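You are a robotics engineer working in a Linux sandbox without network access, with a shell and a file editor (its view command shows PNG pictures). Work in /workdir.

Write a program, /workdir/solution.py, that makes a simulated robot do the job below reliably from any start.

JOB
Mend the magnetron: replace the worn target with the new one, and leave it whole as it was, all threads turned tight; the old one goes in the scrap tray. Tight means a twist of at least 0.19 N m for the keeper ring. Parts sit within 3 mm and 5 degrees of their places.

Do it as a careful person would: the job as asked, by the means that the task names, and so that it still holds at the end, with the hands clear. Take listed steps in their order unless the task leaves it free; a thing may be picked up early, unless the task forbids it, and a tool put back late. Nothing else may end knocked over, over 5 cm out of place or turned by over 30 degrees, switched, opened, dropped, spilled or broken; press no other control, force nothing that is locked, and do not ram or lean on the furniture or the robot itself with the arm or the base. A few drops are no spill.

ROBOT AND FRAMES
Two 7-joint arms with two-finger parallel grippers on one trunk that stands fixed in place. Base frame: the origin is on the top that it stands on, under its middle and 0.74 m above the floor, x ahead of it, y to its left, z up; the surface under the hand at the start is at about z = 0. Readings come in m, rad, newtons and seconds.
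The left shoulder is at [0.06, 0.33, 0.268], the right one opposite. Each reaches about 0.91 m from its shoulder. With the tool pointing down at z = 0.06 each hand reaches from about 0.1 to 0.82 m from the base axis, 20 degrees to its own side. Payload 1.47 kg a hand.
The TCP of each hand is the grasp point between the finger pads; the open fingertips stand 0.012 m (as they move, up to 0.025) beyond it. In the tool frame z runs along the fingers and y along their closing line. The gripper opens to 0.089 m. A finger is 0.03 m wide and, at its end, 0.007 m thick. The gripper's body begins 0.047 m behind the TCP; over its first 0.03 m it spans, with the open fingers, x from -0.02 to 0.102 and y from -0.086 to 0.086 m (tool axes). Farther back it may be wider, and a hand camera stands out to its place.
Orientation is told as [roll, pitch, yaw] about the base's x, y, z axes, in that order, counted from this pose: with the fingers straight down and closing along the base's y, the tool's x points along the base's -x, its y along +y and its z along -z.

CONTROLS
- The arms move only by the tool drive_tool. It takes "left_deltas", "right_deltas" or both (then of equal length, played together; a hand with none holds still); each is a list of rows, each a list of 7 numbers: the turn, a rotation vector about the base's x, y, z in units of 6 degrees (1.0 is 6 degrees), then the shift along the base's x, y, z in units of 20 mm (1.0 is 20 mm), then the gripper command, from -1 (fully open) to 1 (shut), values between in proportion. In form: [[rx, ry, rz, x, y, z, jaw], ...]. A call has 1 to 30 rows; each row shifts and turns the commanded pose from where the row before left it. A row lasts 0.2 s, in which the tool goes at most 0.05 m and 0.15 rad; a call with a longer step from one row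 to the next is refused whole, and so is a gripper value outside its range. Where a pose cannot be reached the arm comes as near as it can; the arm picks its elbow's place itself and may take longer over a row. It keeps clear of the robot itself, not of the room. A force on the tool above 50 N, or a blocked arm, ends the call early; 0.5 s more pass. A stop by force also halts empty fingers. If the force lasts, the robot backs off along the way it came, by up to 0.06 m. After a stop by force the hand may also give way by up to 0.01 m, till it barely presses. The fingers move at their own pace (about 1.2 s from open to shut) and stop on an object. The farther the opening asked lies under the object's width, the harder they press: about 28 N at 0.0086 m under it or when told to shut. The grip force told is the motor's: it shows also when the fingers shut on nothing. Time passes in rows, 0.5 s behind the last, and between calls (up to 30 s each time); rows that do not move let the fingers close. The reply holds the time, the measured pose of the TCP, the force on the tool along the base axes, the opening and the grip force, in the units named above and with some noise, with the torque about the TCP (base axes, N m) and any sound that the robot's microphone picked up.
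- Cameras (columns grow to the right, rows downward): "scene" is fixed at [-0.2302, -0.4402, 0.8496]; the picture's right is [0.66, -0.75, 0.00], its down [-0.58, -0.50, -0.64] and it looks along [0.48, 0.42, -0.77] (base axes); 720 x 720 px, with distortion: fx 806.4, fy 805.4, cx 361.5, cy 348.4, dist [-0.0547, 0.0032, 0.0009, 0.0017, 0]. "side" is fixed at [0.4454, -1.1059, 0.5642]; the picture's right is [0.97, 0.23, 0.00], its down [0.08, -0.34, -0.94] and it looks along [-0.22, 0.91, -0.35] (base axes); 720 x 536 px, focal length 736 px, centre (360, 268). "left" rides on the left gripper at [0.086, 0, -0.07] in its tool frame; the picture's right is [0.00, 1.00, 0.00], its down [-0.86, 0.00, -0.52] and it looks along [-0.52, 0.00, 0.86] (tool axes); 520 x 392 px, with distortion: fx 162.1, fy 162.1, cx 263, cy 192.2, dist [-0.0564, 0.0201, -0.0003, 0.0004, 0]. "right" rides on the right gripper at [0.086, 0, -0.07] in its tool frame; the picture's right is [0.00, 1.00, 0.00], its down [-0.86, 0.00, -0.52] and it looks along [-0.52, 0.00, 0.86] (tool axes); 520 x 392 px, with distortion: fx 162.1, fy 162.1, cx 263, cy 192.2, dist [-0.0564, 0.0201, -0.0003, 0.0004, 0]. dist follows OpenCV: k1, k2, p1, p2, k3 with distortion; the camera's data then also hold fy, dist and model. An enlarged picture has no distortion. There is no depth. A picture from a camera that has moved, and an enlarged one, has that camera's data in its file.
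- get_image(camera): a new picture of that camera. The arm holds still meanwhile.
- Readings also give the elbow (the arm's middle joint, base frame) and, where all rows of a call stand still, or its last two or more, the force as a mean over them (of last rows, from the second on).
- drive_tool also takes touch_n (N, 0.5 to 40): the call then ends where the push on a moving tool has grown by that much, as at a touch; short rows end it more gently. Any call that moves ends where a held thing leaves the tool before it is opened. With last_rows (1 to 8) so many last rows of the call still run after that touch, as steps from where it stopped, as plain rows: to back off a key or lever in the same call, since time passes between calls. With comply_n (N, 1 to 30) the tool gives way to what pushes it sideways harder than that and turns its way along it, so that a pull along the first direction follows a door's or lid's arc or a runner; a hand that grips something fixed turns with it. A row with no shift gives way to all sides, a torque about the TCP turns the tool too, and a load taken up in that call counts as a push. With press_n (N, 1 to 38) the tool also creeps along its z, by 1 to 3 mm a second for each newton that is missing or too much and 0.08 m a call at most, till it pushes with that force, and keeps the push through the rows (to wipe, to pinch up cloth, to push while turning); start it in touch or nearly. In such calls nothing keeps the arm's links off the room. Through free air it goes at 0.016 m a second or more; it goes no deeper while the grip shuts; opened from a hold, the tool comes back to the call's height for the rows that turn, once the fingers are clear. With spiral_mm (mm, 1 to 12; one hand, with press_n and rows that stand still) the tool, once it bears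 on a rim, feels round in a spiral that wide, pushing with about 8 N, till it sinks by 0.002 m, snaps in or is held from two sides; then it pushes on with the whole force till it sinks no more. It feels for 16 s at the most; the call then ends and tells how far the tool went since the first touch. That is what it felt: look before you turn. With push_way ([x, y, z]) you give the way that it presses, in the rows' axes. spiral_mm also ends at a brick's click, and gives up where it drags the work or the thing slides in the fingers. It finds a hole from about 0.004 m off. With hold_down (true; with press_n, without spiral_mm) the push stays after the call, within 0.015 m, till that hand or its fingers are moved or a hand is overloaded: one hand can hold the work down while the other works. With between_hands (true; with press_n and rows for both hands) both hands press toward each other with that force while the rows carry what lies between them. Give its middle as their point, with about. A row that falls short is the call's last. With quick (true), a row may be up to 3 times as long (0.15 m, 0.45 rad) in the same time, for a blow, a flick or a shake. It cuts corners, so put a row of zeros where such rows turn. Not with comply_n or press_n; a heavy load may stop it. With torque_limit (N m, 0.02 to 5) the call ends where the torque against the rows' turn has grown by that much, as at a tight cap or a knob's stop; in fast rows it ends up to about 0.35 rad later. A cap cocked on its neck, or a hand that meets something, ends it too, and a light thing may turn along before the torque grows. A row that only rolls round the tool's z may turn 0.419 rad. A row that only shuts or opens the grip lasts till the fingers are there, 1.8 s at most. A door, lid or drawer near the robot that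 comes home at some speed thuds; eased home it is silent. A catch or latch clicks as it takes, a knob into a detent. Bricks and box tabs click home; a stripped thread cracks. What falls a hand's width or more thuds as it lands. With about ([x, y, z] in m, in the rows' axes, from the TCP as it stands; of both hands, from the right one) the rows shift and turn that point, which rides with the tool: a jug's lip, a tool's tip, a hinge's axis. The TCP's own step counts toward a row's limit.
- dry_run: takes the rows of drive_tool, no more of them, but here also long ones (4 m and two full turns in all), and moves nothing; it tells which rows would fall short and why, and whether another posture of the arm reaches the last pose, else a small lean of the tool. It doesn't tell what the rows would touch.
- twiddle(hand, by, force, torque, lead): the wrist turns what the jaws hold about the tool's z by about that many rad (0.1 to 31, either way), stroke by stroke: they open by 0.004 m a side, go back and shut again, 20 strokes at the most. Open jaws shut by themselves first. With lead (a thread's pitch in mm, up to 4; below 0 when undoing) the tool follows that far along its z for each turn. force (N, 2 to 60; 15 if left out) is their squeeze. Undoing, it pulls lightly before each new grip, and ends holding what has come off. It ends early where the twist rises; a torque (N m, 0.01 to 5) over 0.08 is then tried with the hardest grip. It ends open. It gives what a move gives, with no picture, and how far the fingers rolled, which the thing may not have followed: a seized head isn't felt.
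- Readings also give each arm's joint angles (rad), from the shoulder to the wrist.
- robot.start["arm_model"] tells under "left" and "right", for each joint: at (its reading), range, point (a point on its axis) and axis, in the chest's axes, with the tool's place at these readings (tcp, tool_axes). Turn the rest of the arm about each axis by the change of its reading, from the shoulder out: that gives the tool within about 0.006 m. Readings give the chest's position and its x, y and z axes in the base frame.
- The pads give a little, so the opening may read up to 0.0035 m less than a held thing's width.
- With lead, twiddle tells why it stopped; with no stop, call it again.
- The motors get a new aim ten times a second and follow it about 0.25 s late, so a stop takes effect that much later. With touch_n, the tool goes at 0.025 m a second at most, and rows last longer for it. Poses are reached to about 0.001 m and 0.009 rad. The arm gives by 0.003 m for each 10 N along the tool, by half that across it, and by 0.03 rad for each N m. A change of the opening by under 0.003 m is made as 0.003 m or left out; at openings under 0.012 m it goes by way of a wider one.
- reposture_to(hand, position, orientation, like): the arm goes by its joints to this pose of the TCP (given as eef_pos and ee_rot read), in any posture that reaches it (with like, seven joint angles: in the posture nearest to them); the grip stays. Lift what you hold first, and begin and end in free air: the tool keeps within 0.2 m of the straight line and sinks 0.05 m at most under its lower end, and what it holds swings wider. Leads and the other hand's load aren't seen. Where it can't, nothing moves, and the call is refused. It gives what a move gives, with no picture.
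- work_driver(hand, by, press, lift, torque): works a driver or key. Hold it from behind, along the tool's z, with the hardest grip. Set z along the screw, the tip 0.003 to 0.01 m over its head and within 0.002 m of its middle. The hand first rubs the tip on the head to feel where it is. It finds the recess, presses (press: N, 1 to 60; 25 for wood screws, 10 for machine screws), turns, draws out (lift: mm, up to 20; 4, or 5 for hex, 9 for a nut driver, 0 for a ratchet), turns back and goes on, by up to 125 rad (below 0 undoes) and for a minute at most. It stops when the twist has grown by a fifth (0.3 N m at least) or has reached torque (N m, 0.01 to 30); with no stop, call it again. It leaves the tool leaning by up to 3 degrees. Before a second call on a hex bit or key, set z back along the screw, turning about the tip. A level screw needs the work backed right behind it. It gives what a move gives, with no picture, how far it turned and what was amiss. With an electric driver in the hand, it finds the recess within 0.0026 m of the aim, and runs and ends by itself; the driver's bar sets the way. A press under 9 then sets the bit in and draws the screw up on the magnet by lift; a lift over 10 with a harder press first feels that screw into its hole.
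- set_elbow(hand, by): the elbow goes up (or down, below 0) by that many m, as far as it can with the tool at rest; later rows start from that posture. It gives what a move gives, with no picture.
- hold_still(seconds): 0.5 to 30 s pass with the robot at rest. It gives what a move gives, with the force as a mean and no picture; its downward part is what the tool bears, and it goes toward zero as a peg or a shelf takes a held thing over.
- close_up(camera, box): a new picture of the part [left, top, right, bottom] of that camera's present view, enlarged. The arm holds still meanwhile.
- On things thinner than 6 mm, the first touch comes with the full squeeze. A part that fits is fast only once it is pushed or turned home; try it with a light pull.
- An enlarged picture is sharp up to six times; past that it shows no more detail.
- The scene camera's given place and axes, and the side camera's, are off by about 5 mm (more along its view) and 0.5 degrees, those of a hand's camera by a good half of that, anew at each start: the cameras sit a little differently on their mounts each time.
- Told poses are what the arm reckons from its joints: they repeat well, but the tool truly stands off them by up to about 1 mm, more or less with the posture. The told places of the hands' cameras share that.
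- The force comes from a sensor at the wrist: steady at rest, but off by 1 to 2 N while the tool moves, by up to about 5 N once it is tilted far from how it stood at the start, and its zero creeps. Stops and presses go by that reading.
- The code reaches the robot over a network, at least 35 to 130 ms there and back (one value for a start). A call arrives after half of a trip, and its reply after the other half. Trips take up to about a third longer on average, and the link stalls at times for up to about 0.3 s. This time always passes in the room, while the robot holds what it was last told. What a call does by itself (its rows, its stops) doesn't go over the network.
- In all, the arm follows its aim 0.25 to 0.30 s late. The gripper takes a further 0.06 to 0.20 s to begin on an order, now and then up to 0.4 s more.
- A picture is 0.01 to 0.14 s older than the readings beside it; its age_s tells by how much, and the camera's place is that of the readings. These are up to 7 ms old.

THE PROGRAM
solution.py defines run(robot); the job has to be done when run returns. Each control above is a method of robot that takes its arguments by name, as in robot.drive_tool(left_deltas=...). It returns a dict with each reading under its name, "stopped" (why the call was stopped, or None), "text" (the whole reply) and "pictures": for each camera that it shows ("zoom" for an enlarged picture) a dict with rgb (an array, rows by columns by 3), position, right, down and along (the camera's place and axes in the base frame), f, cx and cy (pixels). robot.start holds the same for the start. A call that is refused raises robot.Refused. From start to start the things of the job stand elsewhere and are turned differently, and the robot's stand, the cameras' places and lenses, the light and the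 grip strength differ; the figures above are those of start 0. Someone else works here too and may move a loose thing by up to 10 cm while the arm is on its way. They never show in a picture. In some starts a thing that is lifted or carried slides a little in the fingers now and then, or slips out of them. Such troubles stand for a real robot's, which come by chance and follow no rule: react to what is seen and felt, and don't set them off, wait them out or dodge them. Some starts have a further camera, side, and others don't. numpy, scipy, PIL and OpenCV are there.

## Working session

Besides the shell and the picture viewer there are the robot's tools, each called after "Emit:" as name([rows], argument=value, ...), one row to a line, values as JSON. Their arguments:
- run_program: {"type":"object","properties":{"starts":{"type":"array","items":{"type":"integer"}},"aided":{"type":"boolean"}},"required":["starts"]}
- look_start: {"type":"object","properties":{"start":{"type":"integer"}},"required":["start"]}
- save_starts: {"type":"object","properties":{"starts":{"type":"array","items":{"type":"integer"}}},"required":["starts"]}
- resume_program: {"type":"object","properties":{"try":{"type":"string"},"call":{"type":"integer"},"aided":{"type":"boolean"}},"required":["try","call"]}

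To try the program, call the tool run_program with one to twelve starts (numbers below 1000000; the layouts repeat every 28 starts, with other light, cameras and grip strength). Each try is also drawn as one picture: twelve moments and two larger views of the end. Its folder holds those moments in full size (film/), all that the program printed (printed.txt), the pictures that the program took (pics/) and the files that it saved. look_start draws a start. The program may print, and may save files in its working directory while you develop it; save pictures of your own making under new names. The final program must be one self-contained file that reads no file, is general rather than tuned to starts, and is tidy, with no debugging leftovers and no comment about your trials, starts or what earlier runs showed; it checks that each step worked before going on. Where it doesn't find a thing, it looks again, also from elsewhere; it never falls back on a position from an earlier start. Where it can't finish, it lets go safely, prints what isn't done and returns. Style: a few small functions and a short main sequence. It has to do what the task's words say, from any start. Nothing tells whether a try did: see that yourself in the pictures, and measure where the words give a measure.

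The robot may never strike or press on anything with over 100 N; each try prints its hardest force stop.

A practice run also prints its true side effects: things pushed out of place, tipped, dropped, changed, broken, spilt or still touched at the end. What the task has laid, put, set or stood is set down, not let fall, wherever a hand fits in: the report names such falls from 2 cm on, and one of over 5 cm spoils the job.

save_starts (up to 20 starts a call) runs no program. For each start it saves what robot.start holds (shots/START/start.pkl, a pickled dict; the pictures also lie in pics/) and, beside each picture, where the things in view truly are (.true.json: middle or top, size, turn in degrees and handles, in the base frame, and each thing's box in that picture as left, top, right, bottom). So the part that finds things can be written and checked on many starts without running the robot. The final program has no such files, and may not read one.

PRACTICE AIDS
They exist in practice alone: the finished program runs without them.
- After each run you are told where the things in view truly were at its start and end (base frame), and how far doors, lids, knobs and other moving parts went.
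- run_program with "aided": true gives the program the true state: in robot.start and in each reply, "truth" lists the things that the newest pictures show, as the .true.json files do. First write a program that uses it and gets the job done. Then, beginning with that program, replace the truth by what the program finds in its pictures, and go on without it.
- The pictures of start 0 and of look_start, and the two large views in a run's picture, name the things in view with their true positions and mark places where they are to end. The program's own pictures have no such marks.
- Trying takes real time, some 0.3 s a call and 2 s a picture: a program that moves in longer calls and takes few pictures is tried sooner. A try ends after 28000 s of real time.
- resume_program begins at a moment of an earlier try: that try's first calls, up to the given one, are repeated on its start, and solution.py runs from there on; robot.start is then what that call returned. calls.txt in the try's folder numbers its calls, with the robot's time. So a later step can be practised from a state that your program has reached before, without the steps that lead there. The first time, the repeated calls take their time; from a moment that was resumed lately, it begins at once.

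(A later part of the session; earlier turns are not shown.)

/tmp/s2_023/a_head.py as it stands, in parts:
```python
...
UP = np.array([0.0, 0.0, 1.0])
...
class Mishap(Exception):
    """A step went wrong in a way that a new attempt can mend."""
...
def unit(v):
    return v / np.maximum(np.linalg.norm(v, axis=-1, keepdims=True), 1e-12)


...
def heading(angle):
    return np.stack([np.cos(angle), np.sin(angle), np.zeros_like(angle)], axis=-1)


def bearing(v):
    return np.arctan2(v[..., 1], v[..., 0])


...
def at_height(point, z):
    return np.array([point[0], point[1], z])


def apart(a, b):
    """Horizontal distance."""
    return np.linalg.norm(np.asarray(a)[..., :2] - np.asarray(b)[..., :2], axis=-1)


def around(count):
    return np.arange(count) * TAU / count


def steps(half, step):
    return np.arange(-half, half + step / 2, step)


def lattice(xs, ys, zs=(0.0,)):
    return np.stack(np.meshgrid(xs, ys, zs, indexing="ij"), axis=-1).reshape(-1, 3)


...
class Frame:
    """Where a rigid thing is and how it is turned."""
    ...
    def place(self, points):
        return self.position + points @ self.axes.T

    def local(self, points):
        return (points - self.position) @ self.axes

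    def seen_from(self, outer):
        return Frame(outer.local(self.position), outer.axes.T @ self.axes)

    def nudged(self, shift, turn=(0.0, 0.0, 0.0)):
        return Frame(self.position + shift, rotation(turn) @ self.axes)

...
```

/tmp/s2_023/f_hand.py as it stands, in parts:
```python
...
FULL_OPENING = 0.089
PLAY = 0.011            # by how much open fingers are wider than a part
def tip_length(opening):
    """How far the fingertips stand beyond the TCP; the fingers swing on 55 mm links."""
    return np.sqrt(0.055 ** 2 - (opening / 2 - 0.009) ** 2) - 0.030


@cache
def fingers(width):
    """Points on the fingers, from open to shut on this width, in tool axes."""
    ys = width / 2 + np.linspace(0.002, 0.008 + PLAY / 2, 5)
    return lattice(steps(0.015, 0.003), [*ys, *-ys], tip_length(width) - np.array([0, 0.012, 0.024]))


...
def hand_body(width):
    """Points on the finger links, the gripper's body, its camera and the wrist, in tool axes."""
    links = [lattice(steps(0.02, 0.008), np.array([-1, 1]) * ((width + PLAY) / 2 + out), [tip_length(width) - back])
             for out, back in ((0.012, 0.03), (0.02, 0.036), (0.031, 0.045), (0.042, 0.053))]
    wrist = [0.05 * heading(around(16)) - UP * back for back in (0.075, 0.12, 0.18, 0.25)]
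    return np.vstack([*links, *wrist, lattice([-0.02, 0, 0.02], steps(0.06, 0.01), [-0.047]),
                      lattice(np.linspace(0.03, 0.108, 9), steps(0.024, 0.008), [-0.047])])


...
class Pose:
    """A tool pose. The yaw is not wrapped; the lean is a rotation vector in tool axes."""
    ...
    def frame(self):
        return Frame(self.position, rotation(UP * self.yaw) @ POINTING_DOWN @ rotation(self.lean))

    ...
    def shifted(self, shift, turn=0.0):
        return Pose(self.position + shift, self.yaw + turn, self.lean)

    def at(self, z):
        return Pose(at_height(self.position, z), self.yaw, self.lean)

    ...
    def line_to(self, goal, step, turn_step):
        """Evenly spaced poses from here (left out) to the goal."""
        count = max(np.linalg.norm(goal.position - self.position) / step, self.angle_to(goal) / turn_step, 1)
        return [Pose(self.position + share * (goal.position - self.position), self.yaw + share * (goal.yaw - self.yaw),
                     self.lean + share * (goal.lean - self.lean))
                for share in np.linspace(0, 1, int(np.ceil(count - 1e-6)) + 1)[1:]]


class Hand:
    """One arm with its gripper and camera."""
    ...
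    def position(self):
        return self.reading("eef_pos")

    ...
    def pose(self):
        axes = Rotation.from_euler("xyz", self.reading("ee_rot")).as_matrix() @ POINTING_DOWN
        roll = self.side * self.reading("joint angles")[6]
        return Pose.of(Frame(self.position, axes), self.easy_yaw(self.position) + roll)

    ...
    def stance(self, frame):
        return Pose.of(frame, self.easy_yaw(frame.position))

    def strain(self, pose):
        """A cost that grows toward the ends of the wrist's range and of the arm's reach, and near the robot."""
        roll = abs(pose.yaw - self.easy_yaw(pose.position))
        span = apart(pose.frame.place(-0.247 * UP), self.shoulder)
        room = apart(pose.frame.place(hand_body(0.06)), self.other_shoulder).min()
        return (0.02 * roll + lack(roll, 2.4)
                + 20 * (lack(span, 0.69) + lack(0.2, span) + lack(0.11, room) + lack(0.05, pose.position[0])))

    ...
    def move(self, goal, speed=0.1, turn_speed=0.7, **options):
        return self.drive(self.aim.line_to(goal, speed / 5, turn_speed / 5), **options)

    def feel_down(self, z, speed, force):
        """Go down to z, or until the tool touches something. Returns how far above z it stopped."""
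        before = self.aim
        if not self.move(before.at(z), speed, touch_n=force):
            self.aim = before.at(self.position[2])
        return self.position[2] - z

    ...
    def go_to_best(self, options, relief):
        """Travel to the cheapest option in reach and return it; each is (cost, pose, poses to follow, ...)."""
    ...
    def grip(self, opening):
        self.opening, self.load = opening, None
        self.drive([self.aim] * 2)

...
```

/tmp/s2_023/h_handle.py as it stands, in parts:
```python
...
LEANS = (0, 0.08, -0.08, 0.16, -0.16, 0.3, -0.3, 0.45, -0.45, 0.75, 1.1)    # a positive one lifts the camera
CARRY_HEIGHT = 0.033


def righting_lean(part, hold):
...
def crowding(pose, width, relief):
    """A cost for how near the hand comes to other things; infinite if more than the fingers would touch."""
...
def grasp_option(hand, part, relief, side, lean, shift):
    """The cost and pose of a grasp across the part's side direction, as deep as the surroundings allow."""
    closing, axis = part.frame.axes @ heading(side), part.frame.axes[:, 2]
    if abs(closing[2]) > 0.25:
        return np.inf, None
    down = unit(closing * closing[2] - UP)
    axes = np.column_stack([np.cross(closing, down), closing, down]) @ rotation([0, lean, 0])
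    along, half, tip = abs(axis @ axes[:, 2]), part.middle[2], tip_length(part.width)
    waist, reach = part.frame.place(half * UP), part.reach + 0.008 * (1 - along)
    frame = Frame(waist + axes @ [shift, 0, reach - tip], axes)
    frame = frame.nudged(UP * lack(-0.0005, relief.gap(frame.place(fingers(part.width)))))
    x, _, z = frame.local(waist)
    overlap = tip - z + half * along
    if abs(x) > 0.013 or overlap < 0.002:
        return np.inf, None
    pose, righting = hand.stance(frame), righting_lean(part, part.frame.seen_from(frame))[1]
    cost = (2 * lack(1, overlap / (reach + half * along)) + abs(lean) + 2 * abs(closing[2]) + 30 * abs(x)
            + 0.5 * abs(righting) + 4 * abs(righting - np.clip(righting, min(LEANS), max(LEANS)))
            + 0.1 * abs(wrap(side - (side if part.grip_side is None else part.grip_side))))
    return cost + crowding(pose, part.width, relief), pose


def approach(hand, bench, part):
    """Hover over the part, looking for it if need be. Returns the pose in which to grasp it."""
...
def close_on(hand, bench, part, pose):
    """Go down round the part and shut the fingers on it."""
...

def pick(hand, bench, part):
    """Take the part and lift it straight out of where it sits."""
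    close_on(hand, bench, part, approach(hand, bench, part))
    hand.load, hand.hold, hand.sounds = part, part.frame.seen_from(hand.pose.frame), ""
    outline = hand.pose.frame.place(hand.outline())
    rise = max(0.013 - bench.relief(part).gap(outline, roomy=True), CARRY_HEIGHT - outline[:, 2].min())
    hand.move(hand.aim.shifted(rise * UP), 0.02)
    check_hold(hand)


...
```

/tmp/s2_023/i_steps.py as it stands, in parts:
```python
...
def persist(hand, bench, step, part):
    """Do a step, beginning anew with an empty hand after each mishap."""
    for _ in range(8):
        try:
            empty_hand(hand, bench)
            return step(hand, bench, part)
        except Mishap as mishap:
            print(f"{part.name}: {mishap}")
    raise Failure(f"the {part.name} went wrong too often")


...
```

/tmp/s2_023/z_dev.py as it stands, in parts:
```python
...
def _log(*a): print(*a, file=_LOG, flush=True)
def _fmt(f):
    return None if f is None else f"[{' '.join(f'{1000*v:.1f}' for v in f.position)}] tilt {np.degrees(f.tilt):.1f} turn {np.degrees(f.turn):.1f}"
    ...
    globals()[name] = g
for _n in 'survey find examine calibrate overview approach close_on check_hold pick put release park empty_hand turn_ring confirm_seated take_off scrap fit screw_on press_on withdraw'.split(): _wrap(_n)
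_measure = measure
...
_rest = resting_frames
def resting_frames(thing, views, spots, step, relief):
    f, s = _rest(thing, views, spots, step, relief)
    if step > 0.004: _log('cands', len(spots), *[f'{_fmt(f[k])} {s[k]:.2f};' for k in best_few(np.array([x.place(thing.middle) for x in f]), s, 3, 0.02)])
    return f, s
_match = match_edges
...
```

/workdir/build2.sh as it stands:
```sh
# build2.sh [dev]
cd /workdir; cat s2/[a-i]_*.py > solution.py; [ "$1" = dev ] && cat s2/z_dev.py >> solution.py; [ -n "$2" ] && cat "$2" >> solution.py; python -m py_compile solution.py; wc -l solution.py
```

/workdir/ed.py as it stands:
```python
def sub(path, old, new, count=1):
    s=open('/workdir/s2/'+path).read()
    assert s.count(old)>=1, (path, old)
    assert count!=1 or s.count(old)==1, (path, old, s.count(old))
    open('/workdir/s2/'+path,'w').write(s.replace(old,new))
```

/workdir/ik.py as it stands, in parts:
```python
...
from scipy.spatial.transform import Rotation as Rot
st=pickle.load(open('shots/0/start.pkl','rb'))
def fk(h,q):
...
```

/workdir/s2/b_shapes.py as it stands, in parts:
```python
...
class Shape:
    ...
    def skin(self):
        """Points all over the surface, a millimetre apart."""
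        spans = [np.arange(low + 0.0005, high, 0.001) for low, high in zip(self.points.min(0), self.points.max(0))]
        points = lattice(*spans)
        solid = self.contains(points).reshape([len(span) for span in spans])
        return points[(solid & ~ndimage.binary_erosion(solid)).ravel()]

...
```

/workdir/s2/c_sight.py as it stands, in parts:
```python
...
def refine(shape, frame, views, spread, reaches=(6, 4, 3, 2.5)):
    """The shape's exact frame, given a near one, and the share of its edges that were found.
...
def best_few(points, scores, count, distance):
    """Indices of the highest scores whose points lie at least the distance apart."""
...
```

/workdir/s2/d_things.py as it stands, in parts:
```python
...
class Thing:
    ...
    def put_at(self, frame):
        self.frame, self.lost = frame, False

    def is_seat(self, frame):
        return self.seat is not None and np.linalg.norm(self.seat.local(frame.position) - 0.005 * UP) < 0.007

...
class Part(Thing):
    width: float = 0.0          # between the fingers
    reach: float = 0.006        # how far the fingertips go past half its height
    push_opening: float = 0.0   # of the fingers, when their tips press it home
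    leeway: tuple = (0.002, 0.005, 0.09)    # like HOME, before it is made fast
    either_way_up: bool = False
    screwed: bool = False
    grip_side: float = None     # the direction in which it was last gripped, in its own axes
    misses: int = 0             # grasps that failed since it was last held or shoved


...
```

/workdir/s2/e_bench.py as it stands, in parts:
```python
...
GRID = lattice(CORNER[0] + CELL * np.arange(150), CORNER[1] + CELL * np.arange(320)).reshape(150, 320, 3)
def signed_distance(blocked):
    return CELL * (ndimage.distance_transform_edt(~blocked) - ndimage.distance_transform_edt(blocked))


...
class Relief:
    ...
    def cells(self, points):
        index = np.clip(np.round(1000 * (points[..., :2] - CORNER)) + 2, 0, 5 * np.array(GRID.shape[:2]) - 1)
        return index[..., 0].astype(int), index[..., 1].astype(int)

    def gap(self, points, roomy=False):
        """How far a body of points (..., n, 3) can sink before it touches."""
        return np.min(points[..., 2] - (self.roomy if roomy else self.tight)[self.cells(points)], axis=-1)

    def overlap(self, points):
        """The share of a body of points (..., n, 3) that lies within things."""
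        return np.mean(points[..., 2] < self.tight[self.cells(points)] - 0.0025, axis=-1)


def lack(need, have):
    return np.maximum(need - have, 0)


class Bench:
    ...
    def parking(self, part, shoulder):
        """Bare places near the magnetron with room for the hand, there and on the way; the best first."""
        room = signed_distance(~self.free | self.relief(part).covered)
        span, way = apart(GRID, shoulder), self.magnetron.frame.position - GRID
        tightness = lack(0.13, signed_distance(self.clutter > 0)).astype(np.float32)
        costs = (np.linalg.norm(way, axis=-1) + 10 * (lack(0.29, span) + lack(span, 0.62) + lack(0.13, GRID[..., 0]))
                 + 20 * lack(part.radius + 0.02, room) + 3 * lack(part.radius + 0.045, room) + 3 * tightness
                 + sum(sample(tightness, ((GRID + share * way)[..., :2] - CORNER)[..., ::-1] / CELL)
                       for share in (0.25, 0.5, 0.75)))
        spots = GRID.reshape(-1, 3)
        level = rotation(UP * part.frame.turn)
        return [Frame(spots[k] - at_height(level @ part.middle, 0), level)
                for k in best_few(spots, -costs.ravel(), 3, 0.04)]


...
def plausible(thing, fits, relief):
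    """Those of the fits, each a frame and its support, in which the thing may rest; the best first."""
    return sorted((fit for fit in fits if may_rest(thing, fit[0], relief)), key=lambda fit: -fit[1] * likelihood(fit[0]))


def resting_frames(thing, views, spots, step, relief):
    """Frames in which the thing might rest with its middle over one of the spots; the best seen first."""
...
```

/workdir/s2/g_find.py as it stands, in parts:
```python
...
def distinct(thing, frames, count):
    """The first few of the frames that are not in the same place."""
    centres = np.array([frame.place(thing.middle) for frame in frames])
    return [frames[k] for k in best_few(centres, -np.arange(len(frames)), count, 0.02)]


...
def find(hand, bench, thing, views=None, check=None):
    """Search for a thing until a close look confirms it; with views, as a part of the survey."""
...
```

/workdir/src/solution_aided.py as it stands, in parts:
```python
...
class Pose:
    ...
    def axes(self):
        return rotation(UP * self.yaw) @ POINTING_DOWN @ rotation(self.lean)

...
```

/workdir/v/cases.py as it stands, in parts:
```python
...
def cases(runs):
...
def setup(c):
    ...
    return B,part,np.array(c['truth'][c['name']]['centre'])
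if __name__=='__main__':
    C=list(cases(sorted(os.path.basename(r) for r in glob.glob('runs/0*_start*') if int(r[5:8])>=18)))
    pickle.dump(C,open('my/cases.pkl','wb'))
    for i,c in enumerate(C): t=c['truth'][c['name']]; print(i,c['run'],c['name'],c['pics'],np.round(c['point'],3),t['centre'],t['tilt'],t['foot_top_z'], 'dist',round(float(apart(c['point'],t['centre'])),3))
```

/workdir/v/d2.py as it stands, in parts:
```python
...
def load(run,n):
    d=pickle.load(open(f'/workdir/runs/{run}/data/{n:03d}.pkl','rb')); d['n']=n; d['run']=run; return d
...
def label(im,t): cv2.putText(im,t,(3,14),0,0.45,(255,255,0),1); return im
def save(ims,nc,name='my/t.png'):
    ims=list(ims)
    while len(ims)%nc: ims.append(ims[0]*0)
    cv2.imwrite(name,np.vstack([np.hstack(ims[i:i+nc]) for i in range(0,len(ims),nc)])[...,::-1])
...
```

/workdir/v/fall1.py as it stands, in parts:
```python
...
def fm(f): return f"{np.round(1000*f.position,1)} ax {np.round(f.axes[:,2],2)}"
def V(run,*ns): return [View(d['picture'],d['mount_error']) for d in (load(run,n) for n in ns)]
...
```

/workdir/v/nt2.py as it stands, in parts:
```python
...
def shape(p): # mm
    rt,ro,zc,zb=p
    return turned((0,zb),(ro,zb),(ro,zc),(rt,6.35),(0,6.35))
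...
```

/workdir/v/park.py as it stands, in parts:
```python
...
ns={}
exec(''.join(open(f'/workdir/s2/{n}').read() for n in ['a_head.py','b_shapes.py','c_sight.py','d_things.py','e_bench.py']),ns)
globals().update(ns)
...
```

```bash
cd /workdir && python - <<'E'
from ed import sub
sub('f_hand.py','''def fingers(width):
    """Points on the fingers, from open to shut on this width, in tool axes."""
    ys = width / 2 + np.linspace(0.002, 0.008 + PLAY / 2, 5)''','''def fingers(width, play=PLAY):
    """Points on the fingers, from open by the play to shut on this width, in tool axes."""
    ys = width / 2 + np.linspace(0.002, 0.008 + play / 2, 5)''')
sub('h_handle.py','''    if abs(closing[2]) > 0.25:''','''    if abs(closing[2]) > 0.35:''')
sub('h_handle.py','''    if abs(x) > 0.013 or overlap < 0.002:
        return np.inf, None''','''    on_arm = not part.round and part.frame.local(frame.place(fingers(part.width)))[:, 2].min() < 0.004
    if abs(x) > 0.013 or overlap < 0.002 or on_arm:
        return np.inf, None''')
sub('h_handle.py','''def pick(hand, bench, part):
    """Take the part and lift it straight out of where it sits."""
    close_on(hand, bench, part, approach(hand, bench, part))
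    hand.load, hand.hold, hand.sounds = part, part.frame.seen_from(hand.pose.frame), ""
''','''def shove_options(hand, bench, part):
    """Ways for the shut fingertips to push the part along: from behind it, or from within its hole."""
    relief, with_part, tips = bench.relief(part), bench.relief(), fingers(0.0, 0.0)
    room = signed_distance(~bench.free | relief.covered)
    body, stretch = part.frame.place(part.shape.skin[::7]), np.linspace(0, SHOVE, 13)[:, None, None]
    for angle, turn, lean, behind in product(around(24), around(4), (0, 0.45, 0.75), (0.011, 0.02, 0.03, -0.022)):
        way = heading(angle)
        back = at_height(part.centre, 0.1) - way * (np.max((part.centre - body) @ way) + behind)
        tool = Pose(np.zeros(3), angle + turn, np.array([0, lean, 0])).frame
        tool = tool.nudged(back - tool.place(tip_length(0.0) * UP))
        swept = tool.place(tips) + stretch * way
        sink = min(with_part.gap(swept[0]), relief.gap(swept).min()) - 0.001
        bite = sink - with_part.gap(swept).min()
        start = hand.stance(tool.nudged(-sink * UP))
        end = start.shifted(SHOVE * way)
        cost = (lean + 0.5 * abs(np.sin(turn) ** 2 - 1) + 100 * lack(0.005, bite)
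                + 5 * relief.overlap(body + stretch[1:] * way).max()
                + 15 * lack(part.radius + 0.04, room.flat[np.argmin(apart(GRID, part.centre + SHOVE * way))])
                + np.sin(part.frame.tilt) * (1 - abs(way @ part.frame.axes[:, 2]))
                + crowding(start, 0.0, with_part) + crowding(end, 0.0, relief))
        if bite > 0.002 and np.isfinite(cost):
            yield cost, start.shifted(0.03 * UP), [start, end]


def shove(hand, bench, part):
    """Push a part that the fingers cannot get round toward open room."""
    if part.lost:
        find(hand, bench, part)
    _, _, (start, end) = hand.go_to_best(list(shove_options(hand, bench, part)), bench.relief())
    hand.grip(0)
    if hand.feel_down(start.position[2], 0.02, 4) > 0.0005:
        hand.move(hand.aim.shifted(0.001 * UP))
    hand.move(end.at(hand.aim.position[2]), 0.02, touch_n=8)
    hand.move(hand.aim.shifted(0.003 * unit(start.position - end.position)))
    part.frame, part.lost = part.frame.nudged(at_height(hand.position - start.position, 0)), True
    hand.move(hand.aim.shifted(0.06 * UP), 0.03)


def pick(hand, bench, part):
    """Take the part and lift it straight out of where it sits."""
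    part.misses += 1
    if part.misses % 3 == 0 and not part.is_seat(part.frame):
        shove(hand, bench, part)
    close_on(hand, bench, part, approach(hand, bench, part))
    part.misses = 0
    hand.load, hand.hold, hand.sounds = part, part.frame.seen_from(hand.pose.frame), ""
''')
sub('h_handle.py','''CARRY_HEIGHT = 0.033
''','''CARRY_HEIGHT = 0.033
SHOVE = 0.06
''')
sub('d_things.py','''    misses: int = 0             # grasps that failed since it was last held or shoved''','''    misses: int = 0             # attempts to take it since it was last held''')
sub('i_steps.py','''    for _ in range(8):
        try:
            empty_hand''','''    for _ in range(12):
        try:
            empty_hand''')
sub('z_dev.py',"'survey find examine","'shove survey find examine")
sub('z_dev.py','''    f, s = _rest(thing, views, spots, step, relief)
    if step > 0.004: _log('cands', len(spots), *[f'{_fmt(f[k])} {s[k]:.2f};' for k in best_few(np.array([x.place(thing.middle) for x in f]), s, 3, 0.02)])
    return f, s''','''    f = _rest(thing, views, spots, step, relief)
    if step > 0.004: _log('cands', len(spots), *[f'{_fmt(x)};' for x in distinct(thing, f, 3)])
    return f''')
E
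grep -n "^-> examine\|^!! approach\|INJECT" runs/023_start{46,48,50,37,28}/log.txt | cut -c1-150 | grep -v None | head -60
```

```text
runs/023_start46/log.txt:50:-> examine [217.2 80.3 -0.2] tilt 0.0 turn 0.2 mount [ 0.6 -4.3  0.9  3.   3.2 -1.3]
runs/023_start46/log.txt:65:-> examine [312.2 -235.7 -0.3] tilt 0.0 turn 0.0 mount [ 0.6 -4.3  0.9  3.   3.2 -1.3]
runs/023_start46/log.txt:88:!! INJECT shutter 4 10
runs/023_start46/log.txt:173:-> examine [261.5 -174.8 9.3] tilt 7.8 turn 51.4 mount [ 0.6 -4.3  0.9  3.   3.2 -1.3]
runs/023_start46/log.txt:426:-> examine [216.8 78.7 1.2] tilt 0.0 turn 0.1 mount [ 0.6 -4.3  0.9  3.   3.2 -1.3]
runs/023_start46/log.txt:474:-> examine [217.5 77.9 1.7] tilt 2.1 turn 0.3 mount [ 0.6 -4.3  0.9  3.   3.2 -1.3]
runs/023_start46/log.txt:496:!! INJECT new target 3 10
runs/023_start46/log.txt:534:-> examine [195.0 -238.1 -0.5] tilt 0.0 turn 0.0 mount [ 0.6 -4.3  0.9  3.   3.2 -1.3]
runs/023_start46/log.txt:552:!! INJECT new target 0 10
runs/023_start46/log.txt:589:-> examine [196.2 -236.8 -0.5] tilt 0.0 turn 0.0 mount [ 0.6 -4.3  0.9  3.   3.2 -1.3]
runs/023_start46/log.txt:595:!! approach Mishap the hand cannot get there
runs/023_start46/log.txt:602:!! approach Mishap the hand cannot get there
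runs/023_start46/log.txt:609:!! approach Mishap the hand cannot get there
runs/023_start46/log.txt:616:!! approach Mishap the hand cannot get there
runs/023_start46/log.txt:623:!! approach Mishap the hand cannot get there
runs/023_start46/log.txt:630:!! approach Mishap the hand cannot get there
runs/023_start48/log.txt:56:-> examine [266.3 428.7 -0.6] tilt 0.0 turn 0.1 mount [ 2.6 -0.6  3.5  5.6  0.7 -0.1]
runs/023_start48/log.txt:72:-> examine [111.6 122.7 -0.5] tilt 0.0 turn 0.0 mount [ 2.6 -0.6  3.5  5.6  0.7 -0.1]
runs/023_start48/log.txt:122:!! INJECT chimney 7 18
runs/023_start48/log.txt:162:-> examine [336.3 94.2 24.9] tilt 89.8 turn 5.4 mount [ 2.6 -0.6  3.5  5.6  0.7 -0.1]
runs/023_start48/log.txt:163:!! approach Mishap the hand cannot get there
runs/023_start48/log.txt:170:!! approach Mishap the hand cannot get there
runs/023_start48/log.txt:177:!! approach Mishap the hand cannot get there
runs/023_start48/log.txt:184:!! approach Mishap the hand cannot get there
runs/023_start48/log.txt:191:!! approach Mishap the hand cannot get there
runs/023_start48/log.txt:198:!! approach Mishap the hand cannot get there
runs/023_start48/log.txt:205:!! approach Mishap the hand cannot get there
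runs/023_start50/log.txt:57:-> examine [266.5 428.3 1.4] tilt 0.0 turn -0.1 mount [-0.3  2.   4.4  2.5 -1.1 -0.9]
runs/023_start50/log.txt:72:-> examine [218.3 86.9 -0.8] tilt 0.0 turn 0.0 mount [-0.3  2.   4.4  2.5 -1.1 -0.9]
runs/023_start50/log.txt:167:!! INJECT ground shield 10 15
runs/023_start50/log.txt:205:-> examine [273.7 57.9 -1.1] tilt 0.0 turn 0.0 mount [-0.3  2.   4.4  2.5 -1.1 -0.9]
runs/023_start50/log.txt:392:-> examine [266.5 428.5 1.3] tilt 0.0 turn -0.1 mount [-0.3  2.   4.4  2.5 -1.1 -0.9]
runs/023_start50/log.txt:445:-> examine [266.3 431.9 -0.7] tilt 0.0 turn -0.1 mount [-0.3  2.   4.4  2.5 -1.1 -0.9]
runs/023_start50/log.txt:464:!! INJECT new target 6 11
runs/023_start50/log.txt:491:-> examine [259.5 227.9 57.2] tilt 0.0 turn -0.0 mount [-0.3  2.   4.4  2.5 -1.1 -0.9]
runs/023_start50/log.txt:512:-> examine [259.4 230.1 54.3] tilt 0.0 turn -0.0 mount [-0.3  2.   4.4  2.5 -1.1 -0.9]
runs/023_start50/log.txt:513:!! approach Mishap the hand cannot get there
runs/023_start50/log.txt:520:!! approach Mishap the hand cannot get there
runs/023_start50/log.txt:527:!! approach Mishap the hand cannot get there
runs/023_start50/log.txt:534:!! approach Mishap the hand cannot get there
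runs/023_start50/log.txt:541:!! approach Mishap the hand cannot get there
runs/023_start50/log.txt:548:!! approach Mishap the hand cannot get there
runs/023_start50/log.txt:555:!! approach Mishap the hand cannot get there
runs/023_start37/log.txt:57:-> examine [266.7 330.6 -0.2] tilt 0.0 turn -0.1 mount [-1.   0.9  0.2  4.4  2.5 -2.2]
runs/023_start37/log.txt:72:-> examine [132.5 -33.1 0.1] tilt 0.0 turn 0.0 mount [-1.   0.9  0.2  4.4  2.5 -2.2]
runs/023_start37/log.txt:132:!! INJECT chimney 4 16
runs/023_start37/log.txt:573:!! approach Failure the chimney was not found
runs/023_start28/log.txt:55:-> examine [216.1 181.3 0.7] tilt 0.0 turn 0.4 mount [ 0.3  1.   5.3 -1.4 -0.6 -1.2]
runs/023_start28/log.txt:69:-> examine [66.8 -162.0 -0.0] tilt 0.0 turn 0.0 mount [ 0.3  1.   5.3 -1.4 -0.6 -1.2]
runs/023_start28/log.txt:89:!! INJECT shutter 6 12
runs/023_start28/log.txt:510:!! approach Failure the shutter was not found
```

```bash
cd /workdir && cat > v/plan.py <<'E'
from cases import *
exec(open('s2/h_handle.py').read())
C=pickle.load(open('my/cases.pkl','rb'))
class R: start=pickle.load(open('shots/0/start.pkl','rb'))
H=Hand(R,'left')
def show(i,frame=None,ex=None):
    c=C[i]; B,part,ctr=setup(c); relief=B.relief(part,clutter=False)
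    if frame is None:
        views=V(c['run'],*c['pics'])
        spots=at_height(ctr,0)+lattice(steps(0.005,0.0025),steps(0.005,0.0025))
        fits=[refine(part.shape,f,views,[0.003]*3+[0.15,0.15,0 if part.round else .1],(8,6,4,3)) for f in resting_frames(part,views,spots,0.0025,relief)[:30]]
        frame,s=plausible(part,fits,relief)[0]; print('s',round(s,2),end=' ')
    part.put_at(frame); print(i,c['run'],part.name,fm(frame))
    relief=B.relief(part); opts=[]; t0=time.time()
    for g in product(around(36 if part.round else 2),LEANS,(0,0.006,-0.006,0.011,-0.011)):
        cost,pose=grasp_option(H,part,relief,*g)
        if np.isfinite(cost): opts.append((cost+H.strain(pose),pose,g))
    opts.sort(key=lambda o:o[0]); print('  grasps',len(opts),[(round(o[0],2),np.round(o[2],3).tolist(),np.round(o[1].lean,2).tolist()) for o in opts[:2]],round(time.time()-t0,1)); t0=time.time()
    so=sorted(((c_+max(map(H.strain,l)),l) for c_,p,l in shove_options(H,B,part)),key=lambda o:o[0])
    print('  shoves',len(so),round(time.time()-t0,1))
    for c_,(a,b) in so[:3]: print('    ',round(c_,2),np.round(1000*a.frame.place(tip_length(0.)*UP)),'way',np.round(np.degrees(bearing(b.position-a.position))),'yaw',np.round(np.degrees(a.yaw)),np.round(a.lean,2))
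    h=relief.tight; x0,y0=relief.cells(ctr-0.13); im=np.clip(h[x0:x0+260,y0:y0+260]**0.5*700,0,255).astype(np.uint8); im=np.dstack([im]*3)
    def dots(P,col):
        a,b=relief.cells(P); a,b=a-x0,b-y0; ok=(a>=0)&(a<260)&(b>=0)&(b<260); im[a[ok],b[ok]]=col
    dots(frame.place(part.shape.skin),(255,200,0))
    if opts: dots(opts[0][1].frame.place(fingers(part.width)),(0,255,0))
    if so:
        for p in so[0][1]: dots(p.frame.place(fingers(0.,0.)),(255,0,0))
    return label(cv2.resize(im[::-1,::-1].copy(),None,fx=1.4,fy=1.4),c['run'][4:])
if __name__=='__main__':
    save([show(21,Frame(np.array([.292,.149,.008]))),show(33,Frame(np.array([.196,-.237,0]))),show(34),show(24),show(11),show(13),show(38),show(29)],4)
E
python v/plan.py
```

```text
21 023_start33 new target [292. 149.   8.] ax [0. 0. 1.]
  grasps 101 [(np.float64(1.02), [4.363, 0.08, 0.006], [-0.0, 0.08, 0.0]), (np.float64(1.05), [3.84, 0.0, 0.0], [0.0, 0.0, 0.0])] 0.3
  shoves 23 3.6
     1.53 [320. 177.   9.] way -135.0 yaw 135.0 [0. 0. 0.]
     1.59 [245. 136.  19.] way 15.0 yaw 285.0 [0.   0.75 0.  ]
     1.63 [263. 141.  19.] way 15.0 yaw 285.0 [0.   0.75 0.  ]
33 023_start46 new target [ 196. -237.    0.] ax [0. 0. 1.]
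  grasps 8 [(np.float64(2.65), [3.491, -0.3, -0.011], [-0.0, -0.3, -0.0]), (np.float64(2.76), [3.665, -0.3, -0.006], [0.0, -0.3, 0.0])] 0.2
  shoves 3 3.6
     7.56 [ 172. -279.   10.] way 60.0 yaw -30.0 [-0.    0.45 -0.  ]
     8.02 [ 172. -279.    8.] way 60.0 yaw 60.0 [ 0.    0.45 -0.  ]
     11.3 [ 196. -267.   13.] way 90.0 yaw 270.0 [0.   0.75 0.  ]
s 0.44 34 023_start48 chimney [337.6  95.3  22.4] ax [ 0.17  0.99 -0.  ]
  grasps 0 [] 0.1
  shoves 7 4.0
     3.63 [346. 131.  53.] way -105.0 yaw 165.0 [ 0.    0.75 -0.  ]
     5.38 [331.  74.  53.] way 75.0 yaw 165.0 [0.   0.75 0.  ]
     5.4 [328.  65.  16.] way 75.0 yaw 165.0 [0.   0.75 0.  ]
s 0.53 24 023_start37 chimney [261.2  55.9  11. ] ax [ 0.01 -0.31  0.95]
  grasps 564 [(np.float64(0.51), [3.142, -0.3, 0.006], [-0.0, -0.3, 0.0]), (np.float64(0.54), [3.142, -0.45, 0.0], [-0.0, -0.45, 0.0])] 0.6
  shoves 0 4.1
s 0.51 11 023_start28 shutter [ 340.4 -126.3   10.6] ax [-0.97 -0.23  0.03]
  grasps 25 [(np.float64(2.53), [0.0, -0.45, 0.006], [-0.24, -0.44, -0.0]), (np.float64(2.66), [3.142, 1.1, 0.011], [0.28, 1.08, -0.0])] 0.0
  shoves 261 3.8
     0.86 [ 267. -119.    9.] way 30.0 yaw 120.0 [0. 0. 0.]
     1.08 [ 275. -114.    9.] way 30.0 yaw 120.0 [0. 0. 0.]
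     1.33 [ 284. -148.    1.] way 60.0 yaw 60.0 [ 0.  0. -0.]
s 0.61 13 023_start32 worn target [207.4  -0.2  17.7] ax [ 0.13 -0.99 -0.03]
  grasps 206 [(np.float64(1.87), [0.0, -0.45, -0.006], [0.0, -0.45, -0.0]), (np.float64(1.96), [0.0, -0.45, -0.011], [0.0, -0.45, -0.0])] 0.2
  shoves 779 3.8
     1.32 [245. -14.  26.] way 165.0 yaw 75.0 [ 0.  0. -0.]
     1.37 [161.   9.  26.] way -15.0 yaw 75.0 [0. 0. 0.]
     1.38 [171.   6.  26.] way -15.0 yaw 75.0 [0. 0. 0.]
s 0.68 38 023_start53 chimney [249.6 -72.3   1.7] ax [-0.08 -0.03  1.  ]
  grasps 1671 [(np.float64(0.17), [2.618, 0.0, 0.0], [0.06, -0.0, 0.0]), (np.float64(0.17), [4.189, 0.0, 0.0], [0.07, -0.0, -0.0])] 0.8
  shoves 822 4.5
     0.23 [298. -44.   3.] way -150.0 yaw 120.0 [0. 0. 0.]
     0.26 [303. -58.   3.] way -165.0 yaw 105.0 [0. 0. 0.]
     0.28 [288. -33.   3.] way -135.0 yaw 135.0 [0. 0. 0.]
s 0.68 29 023_start44 chimney [ 200.  -109.4   13. ] ax [0.15 0.22 0.96]
  grasps 978 [(np.float64(0.23), [2.793, 0.0, 0.0], [-0.03, 0.0, -0.0]), (np.float64(0.28), [5.934, 0.08, 0.0], [0.03, 0.08, -0.0])] 0.7
  shoves 244 4.2
     0.94 [ 145. -107.   18.] way 0.0 yaw 90.0 [ 0.  0. -0.]
     0.95 [ 155. -107.   18.] way 0.0 yaw 90.0 [0. 0. 0.]
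     0.97 [147. -92.  18.] way -15.0 yaw 75.0 [0. 0. 0.]
```

View /workdir/my/t.png

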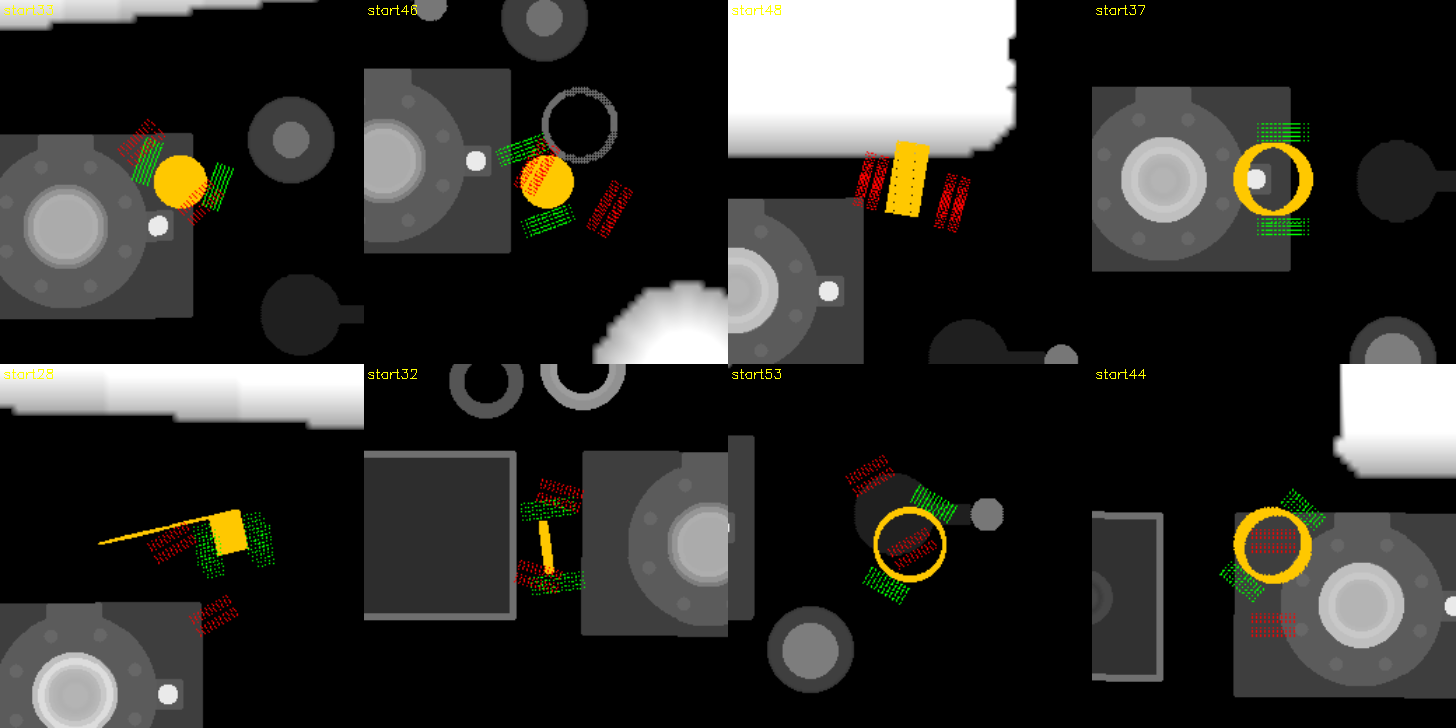

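```bash
cd /workdir && python - <<'E'
from ed import sub
sub('f_hand.py','''    wrist = [0.05 * heading(around(16)) - UP * back for back in (0.075, 0.12, 0.18, 0.25)]
    return np.vstack([*links, *wrist, lattice([-0.02, 0, 0.02], steps(0.06, 0.01), [-0.047]),''','''    wrist = [radius * heading(around(24)) - UP * back for radius, back in
             ((0.03, 0.075), (0.04, 0.075), (0.05, 0.075), (0.05, 0.12), (0.05, 0.18), (0.05, 0.25))]
    return np.vstack([*links, *wrist, lattice(steps(0.02, 0.01), steps(0.06, 0.01), [-0.047]),''')
sub('e_bench.py','''3 * lack(part.radius + 0.045, room)''','''3 * lack(part.radius + 0.065, room)''')
E
python v/plan.py | cut -c1-200; cat v/park.py | head -30
```

```text
21 023_start33 new target [292. 149.   8.] ax [0. 0. 1.]
  grasps 45 [(np.float64(1.52), [4.014, -0.16, 0.0], [0.0, -0.16, 0.0]), (np.float64(1.52), [3.84, -0.16, 0.0], [0.0, -0.16, 0.0])] 0.2
  shoves 15 2.9
     1.59 [245. 136.  19.] way 15.0 yaw 285.0 [0.   0.75 0.  ]
     1.63 [263. 141.  19.] way 15.0 yaw 285.0 [0.   0.75 0.  ]
     1.66 [254. 139.  19.] way 15.0 yaw 285.0 [0.   0.75 0.  ]
33 023_start46 new target [ 196. -237.    0.] ax [0. 0. 1.]
  grasps 7 [(np.float64(2.65), [3.491, -0.3, -0.011], [-0.0, -0.3, -0.0]), (np.float64(2.76), [3.665, -0.3, -0.006], [0.0, -0.3, 0.0])] 0.2
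  shoves 2 3.1
     7.56 [ 172. -279.   10.] way 60.0 yaw -30.0 [-0.    0.45 -0.  ]
     11.3 [ 196. -267.   13.] way 90.0 yaw 270.0 [0.   0.75 0.  ]
s 0.44 34 023_start48 chimney [337.6  95.3  22.4] ax [ 0.17  0.99 -0.  ]
  grasps 0 [] 0.1
  shoves 4 2.5
     8.48 [301.  69.  28.] way 45.0 yaw 225.0 [-0.    0.75 -0.  ]
     8.55 [290.  79.  16.] way 30.0 yaw 210.0 [ 0.    0.75 -0.  ]
     8.75 [284.  92.  11.] way 15.0 yaw 195.0 [ 0.    0.75 -0.  ]
s 0.53 24 023_start37 chimney [261.2  55.9  11. ] ax [ 0.01 -0.31  0.95]
  grasps 340 [(np.float64(0.54), [3.142, -0.45, 0.0], [-0.0, -0.45, 0.0]), (np.float64(0.59), [3.142, -0.3, 0.006], [-0.0, -0.3, 0.0])] 0.5
  shoves 0 2.9
s 0.51 11 023_start28 shutter [ 340.4 -126.3   10.6] ax [-0.97 -0.23  0.03]
  grasps 25 [(np.float64(2.53), [0.0, -0.45, 0.006], [-0.24, -0.44, -0.0]), (np.float64(2.67), [3.142, 1.1, 0.011], [0.28, 1.08, -0.0])] 0.0
  shoves 244 2.7
     1.08 [ 275. -114.    9.] way 30.0 yaw 120.0 [0. 0. 0.]
     1.27 [ 267. -119.    9.] way 30.0 yaw 120.0 [0. 0. 0.]
     1.33 [ 284. -148.    1.] way 60.0 yaw 60.0 [ 0.  0. -0.]
s 0.61 13 023_start32 worn target [207.4  -0.2  17.7] ax [ 0.13 -0.99 -0.03]
  grasps 205 [(np.float64(1.87), [0.0, -0.45, -0.006], [0.0, -0.45, -0.0]), (np.float64(1.96), [0.0, -0.45, -0.011], [0.0, -0.45, -0.0])] 0.1
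  shoves 776 2.8
     1.32 [245. -14.  26.] way 165.0 yaw 75.0 [ 0.  0. -0.]
     1.37 [161.   9.  26.] way -15.0 yaw 75.0 [0. 0. 0.]
     1.38 [171.   6.  26.] way -15.0 yaw 75.0 [0. 0. 0.]
s 0.68 38 023_start53 chimney [249.6 -72.3   1.7] ax [-0.08 -0.03  1.  ]
  grasps 1668 [(np.float64(0.17), [2.618, 0.0, 0.0], [0.06, -0.0, 0.0]), (np.float64(0.17), [4.189, 0.0, 0.0], [0.07, -0.0, -0.0])] 0.6
  shoves 797 3.0
     0.23 [298. -44.   3.] way -150.0 yaw 120.0 [0. 0. 0.]
     0.26 [303. -58.   3.] way -165.0 yaw 105.0 [0. 0. 0.]
     0.28 [288. -33.   3.] way -135.0 yaw 135.0 [0. 0. 0.]
s 0.68 29 023_start44 chimney [ 200.  -109.4   13. ] ax [0.15 0.22 0.96]
  grasps 982 [(np.float64(0.23), [2.793, 0.0, 0.0], [-0.03, 0.0, -0.0]), (np.float64(0.28), [5.934, 0.08, 0.0], [0.03, 0.08, -0.0])] 0.6
  shoves 243 2.9
     0.94 [ 145. -107.   18.] way 0.0 yaw 90.0 [ 0.  0. -0.]
     0.95 [ 155. -107.   18.] way 0.0 yaw 90.0 [0. 0. 0.]
     0.97 [147. -92.  18.] way -15.0 yaw 75.0 [0. 0. 0.]
import sys,pickle,re,numpy as np,cv2
ns={}
exec(''.join(open(f'/workdir/s2/{n}').read() for n in ['a_head.py','b_shapes.py','c_sight.py','d_things.py','e_bench.py']),ns)
globals().update(ns)
ims=[]
for run in sys.argv[1:]:
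    d=pickle.load(open(f'/workdir/runs/{run}/bench.pkl','rb')); b=Bench(); b.free=d['free']
    b.magnetron.shape=BARE_MAGNETRON; b.stand.shape=STAND
    for t in (b.magnetron,b.tray,b.stand,*b.parts): t.put_at(Frame(*d['frames'][t.name]))
    for p in b.parts: p.seat=b.magnetron.frame@p.seat
    b.map_clutter(); c=b.clutter
    im=np.zeros(b.free.shape+(3,),np.uint8); im[b.free]=(200,140,60)
    im[...,2]=np.where(c>0,60+np.minimum(c,.27)/0.27*195,im[...,2]); im[c>.5]=(90,90,90)
    im=cv2.resize(im,None,fx=2,fy=2,interpolation=cv2.INTER_NEAREST)
    def px(p): q=(np.array(p[:2])-CORNER)/CELL*2+1; return int(q[1]),int(q[0])
    for p in b.parts[:4]:
        p.put_at(b.parking(p,np.array([0.06,0.33,0]))[0]); cv2.circle(im,px(p.centre),int(p.radius/CELL*2),(0,255,0),1)
    im=im[::-1,::-1].copy(); cv2.putText(im,run,(5,290),0,0.5,(255,255,255)); ims.append(im)
while len(ims)%2: ims.append(0*ims[0])
cv2.imwrite('/workdir/my/bm.png',np.vstack([np.hstack(ims[k:k+2]) for k in range(0,len(ims),2)]))
```

```bash
cd /workdir && python - <<'E'
from ed import sub
sub('h_handle.py','''        end = start.shifted(SHOVE * way)
        cost = (lean + 0.5 * abs(np.sin(turn) ** 2 - 1) + 100 * lack(0.005, bite)
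                + 5 * relief.overlap(body + stretch[1:] * way).max()
''','''        end, blocked = start.shifted(SHOVE * way), relief.overlap(body + stretch[4:] * way).max()
        cost = (lean + 0.5 * np.cos(turn) ** 2 + 100 * lack(0.005, bite) + 5 * blocked
''')
sub('h_handle.py','''        if bite > 0.002 and np.isfinite(cost):''','''        if bite > 0.002 and blocked < 0.4 and np.isfinite(cost):''')
sub('h_handle.py','''(0, 0.45, 0.75), (0.011''','''(0, 0.4, 0.75, 1.1), (0.011''')
E
python v/park.py 022_start16 022_start19 022_start2 022_start20 022_start21 022_start22 022_start24 022_start25 022_start26 022_start4 023_start46 023_start48 && python - <<'E'
import cv2; im=cv2.imread('/workdir/my/bm.png'); print(im.shape)
E
```

```text
(1800, 1280, 3)
```

View /workdir/my/bm.png

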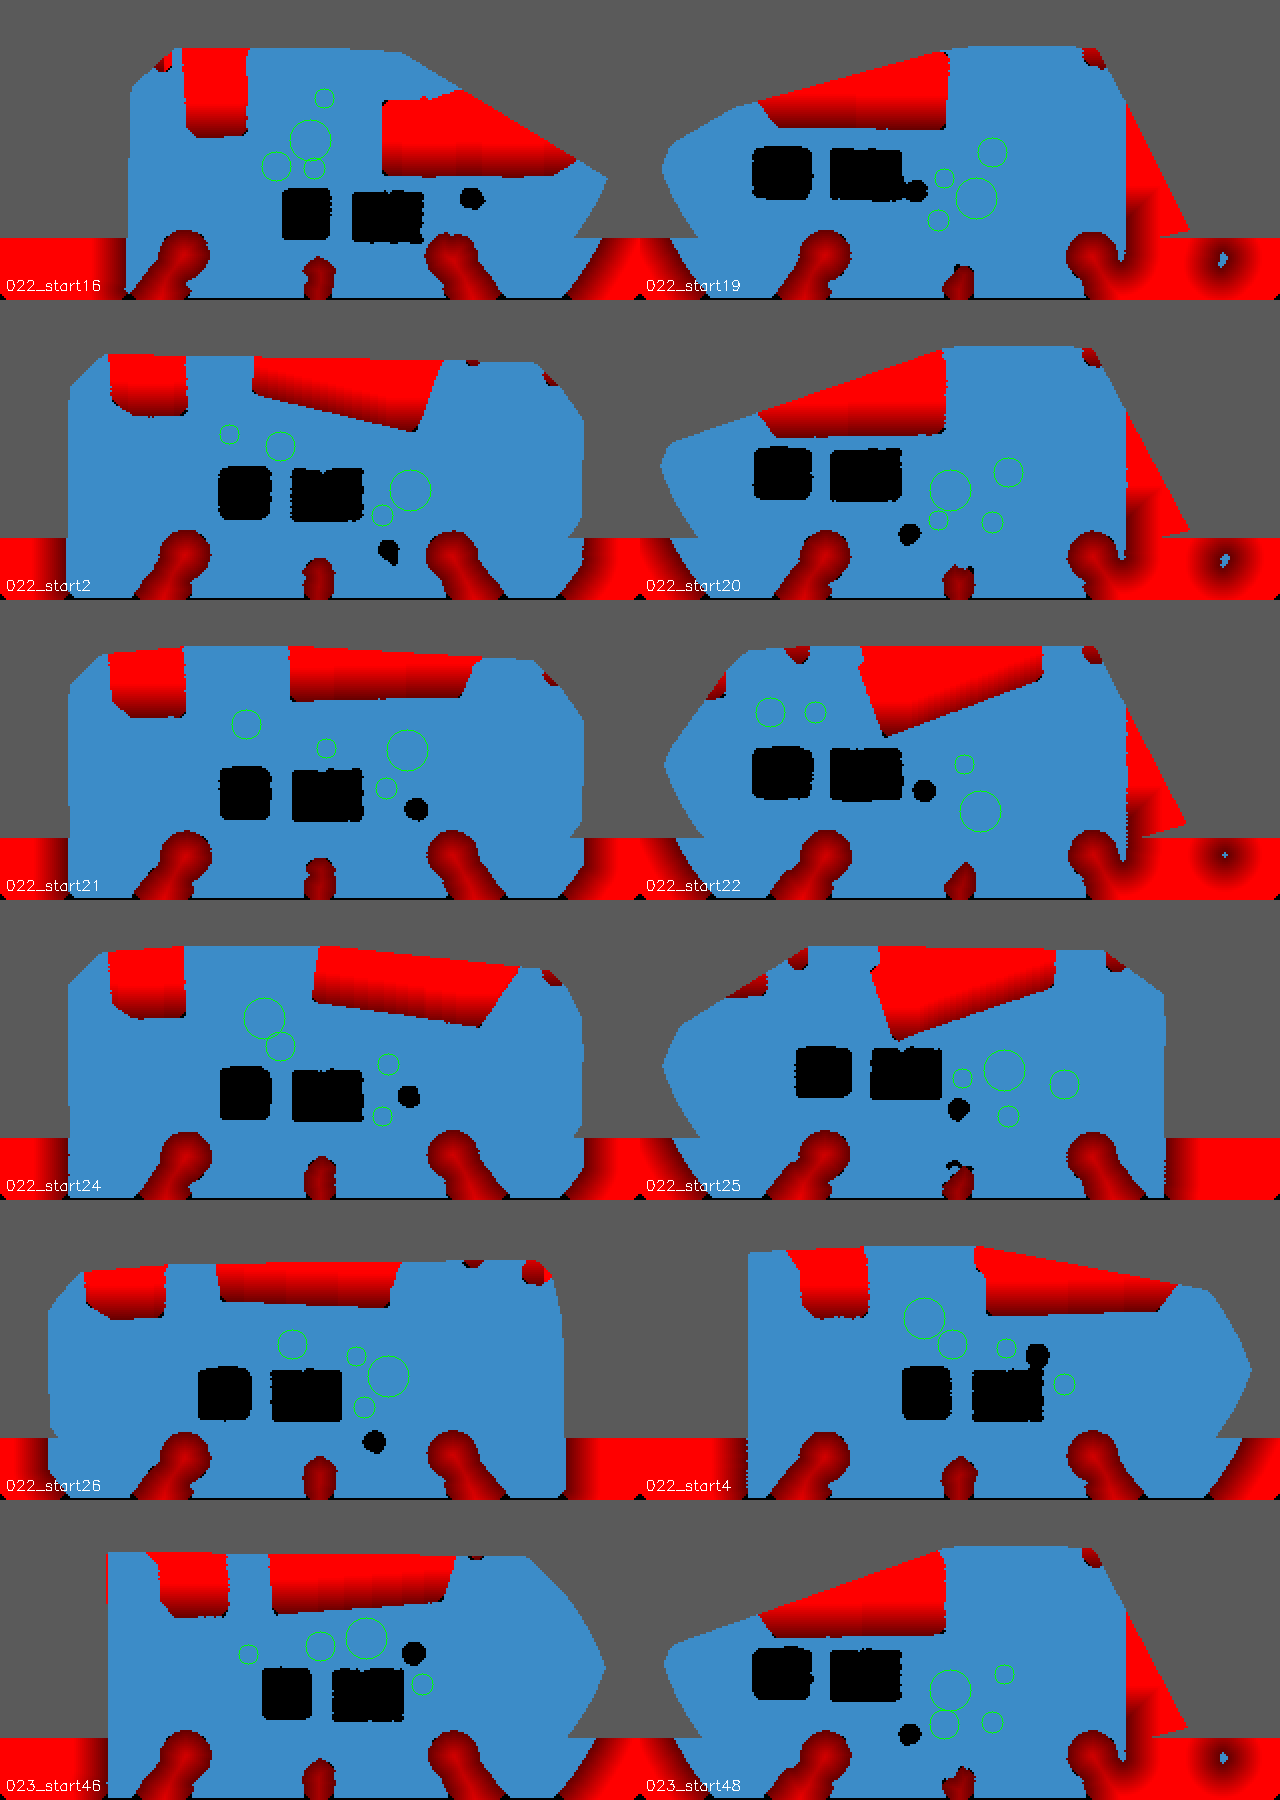

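```bash
cd /workdir && cat > exp_drop.py <<'E'


_follow = Hand.follow
def _dropping(self, way):
    if 'rng' not in _S: _S['rng'] = np.random.default_rng(int(self.robot.start['pictures']['left']['rgb'][::7, ::7].sum())); _S['drops'] = 0; _S['rng2'] = np.random.default_rng(int(self.robot.start['pictures']['left']['rgb'][::5, ::7].sum()))
    rng = _S['rng']
    poses = [pose for a, b in zip([self.aim] + way, way) for pose in a.line_to(b, 0.031, 0.145)]
    if self.load and _S['drops'] < 3 and 4 < len(poses) <= 30 and rng.random() < 0.3:
        _S['drops'] += 1; k = int(rng.integers(0, len(poses) - 3))
        rows = self.rows(poses[:k + 3])
        for row in rows['left_deltas'][k:]: row[6] = float(1 - 2 * (self.load.width + 0.008) / FULL_OPENING)
        _log('!! INJECT', self.load.name, k, len(poses)); print('injected drop:', self.load.name)
        if _S['rng2'].random() < 0.3: self.load.misses = 2; _log('!! FORCED SHOVE')
        self.reply = self.robot.drive_tool(**rows); self.aim = self.pose
        raise Mishap("it slipped out of the fingers")
    return _follow(self, way)
Hand.follow = _dropping
E
sh build2.sh dev exp_drop.py
```

```text
1481 solution.py
```

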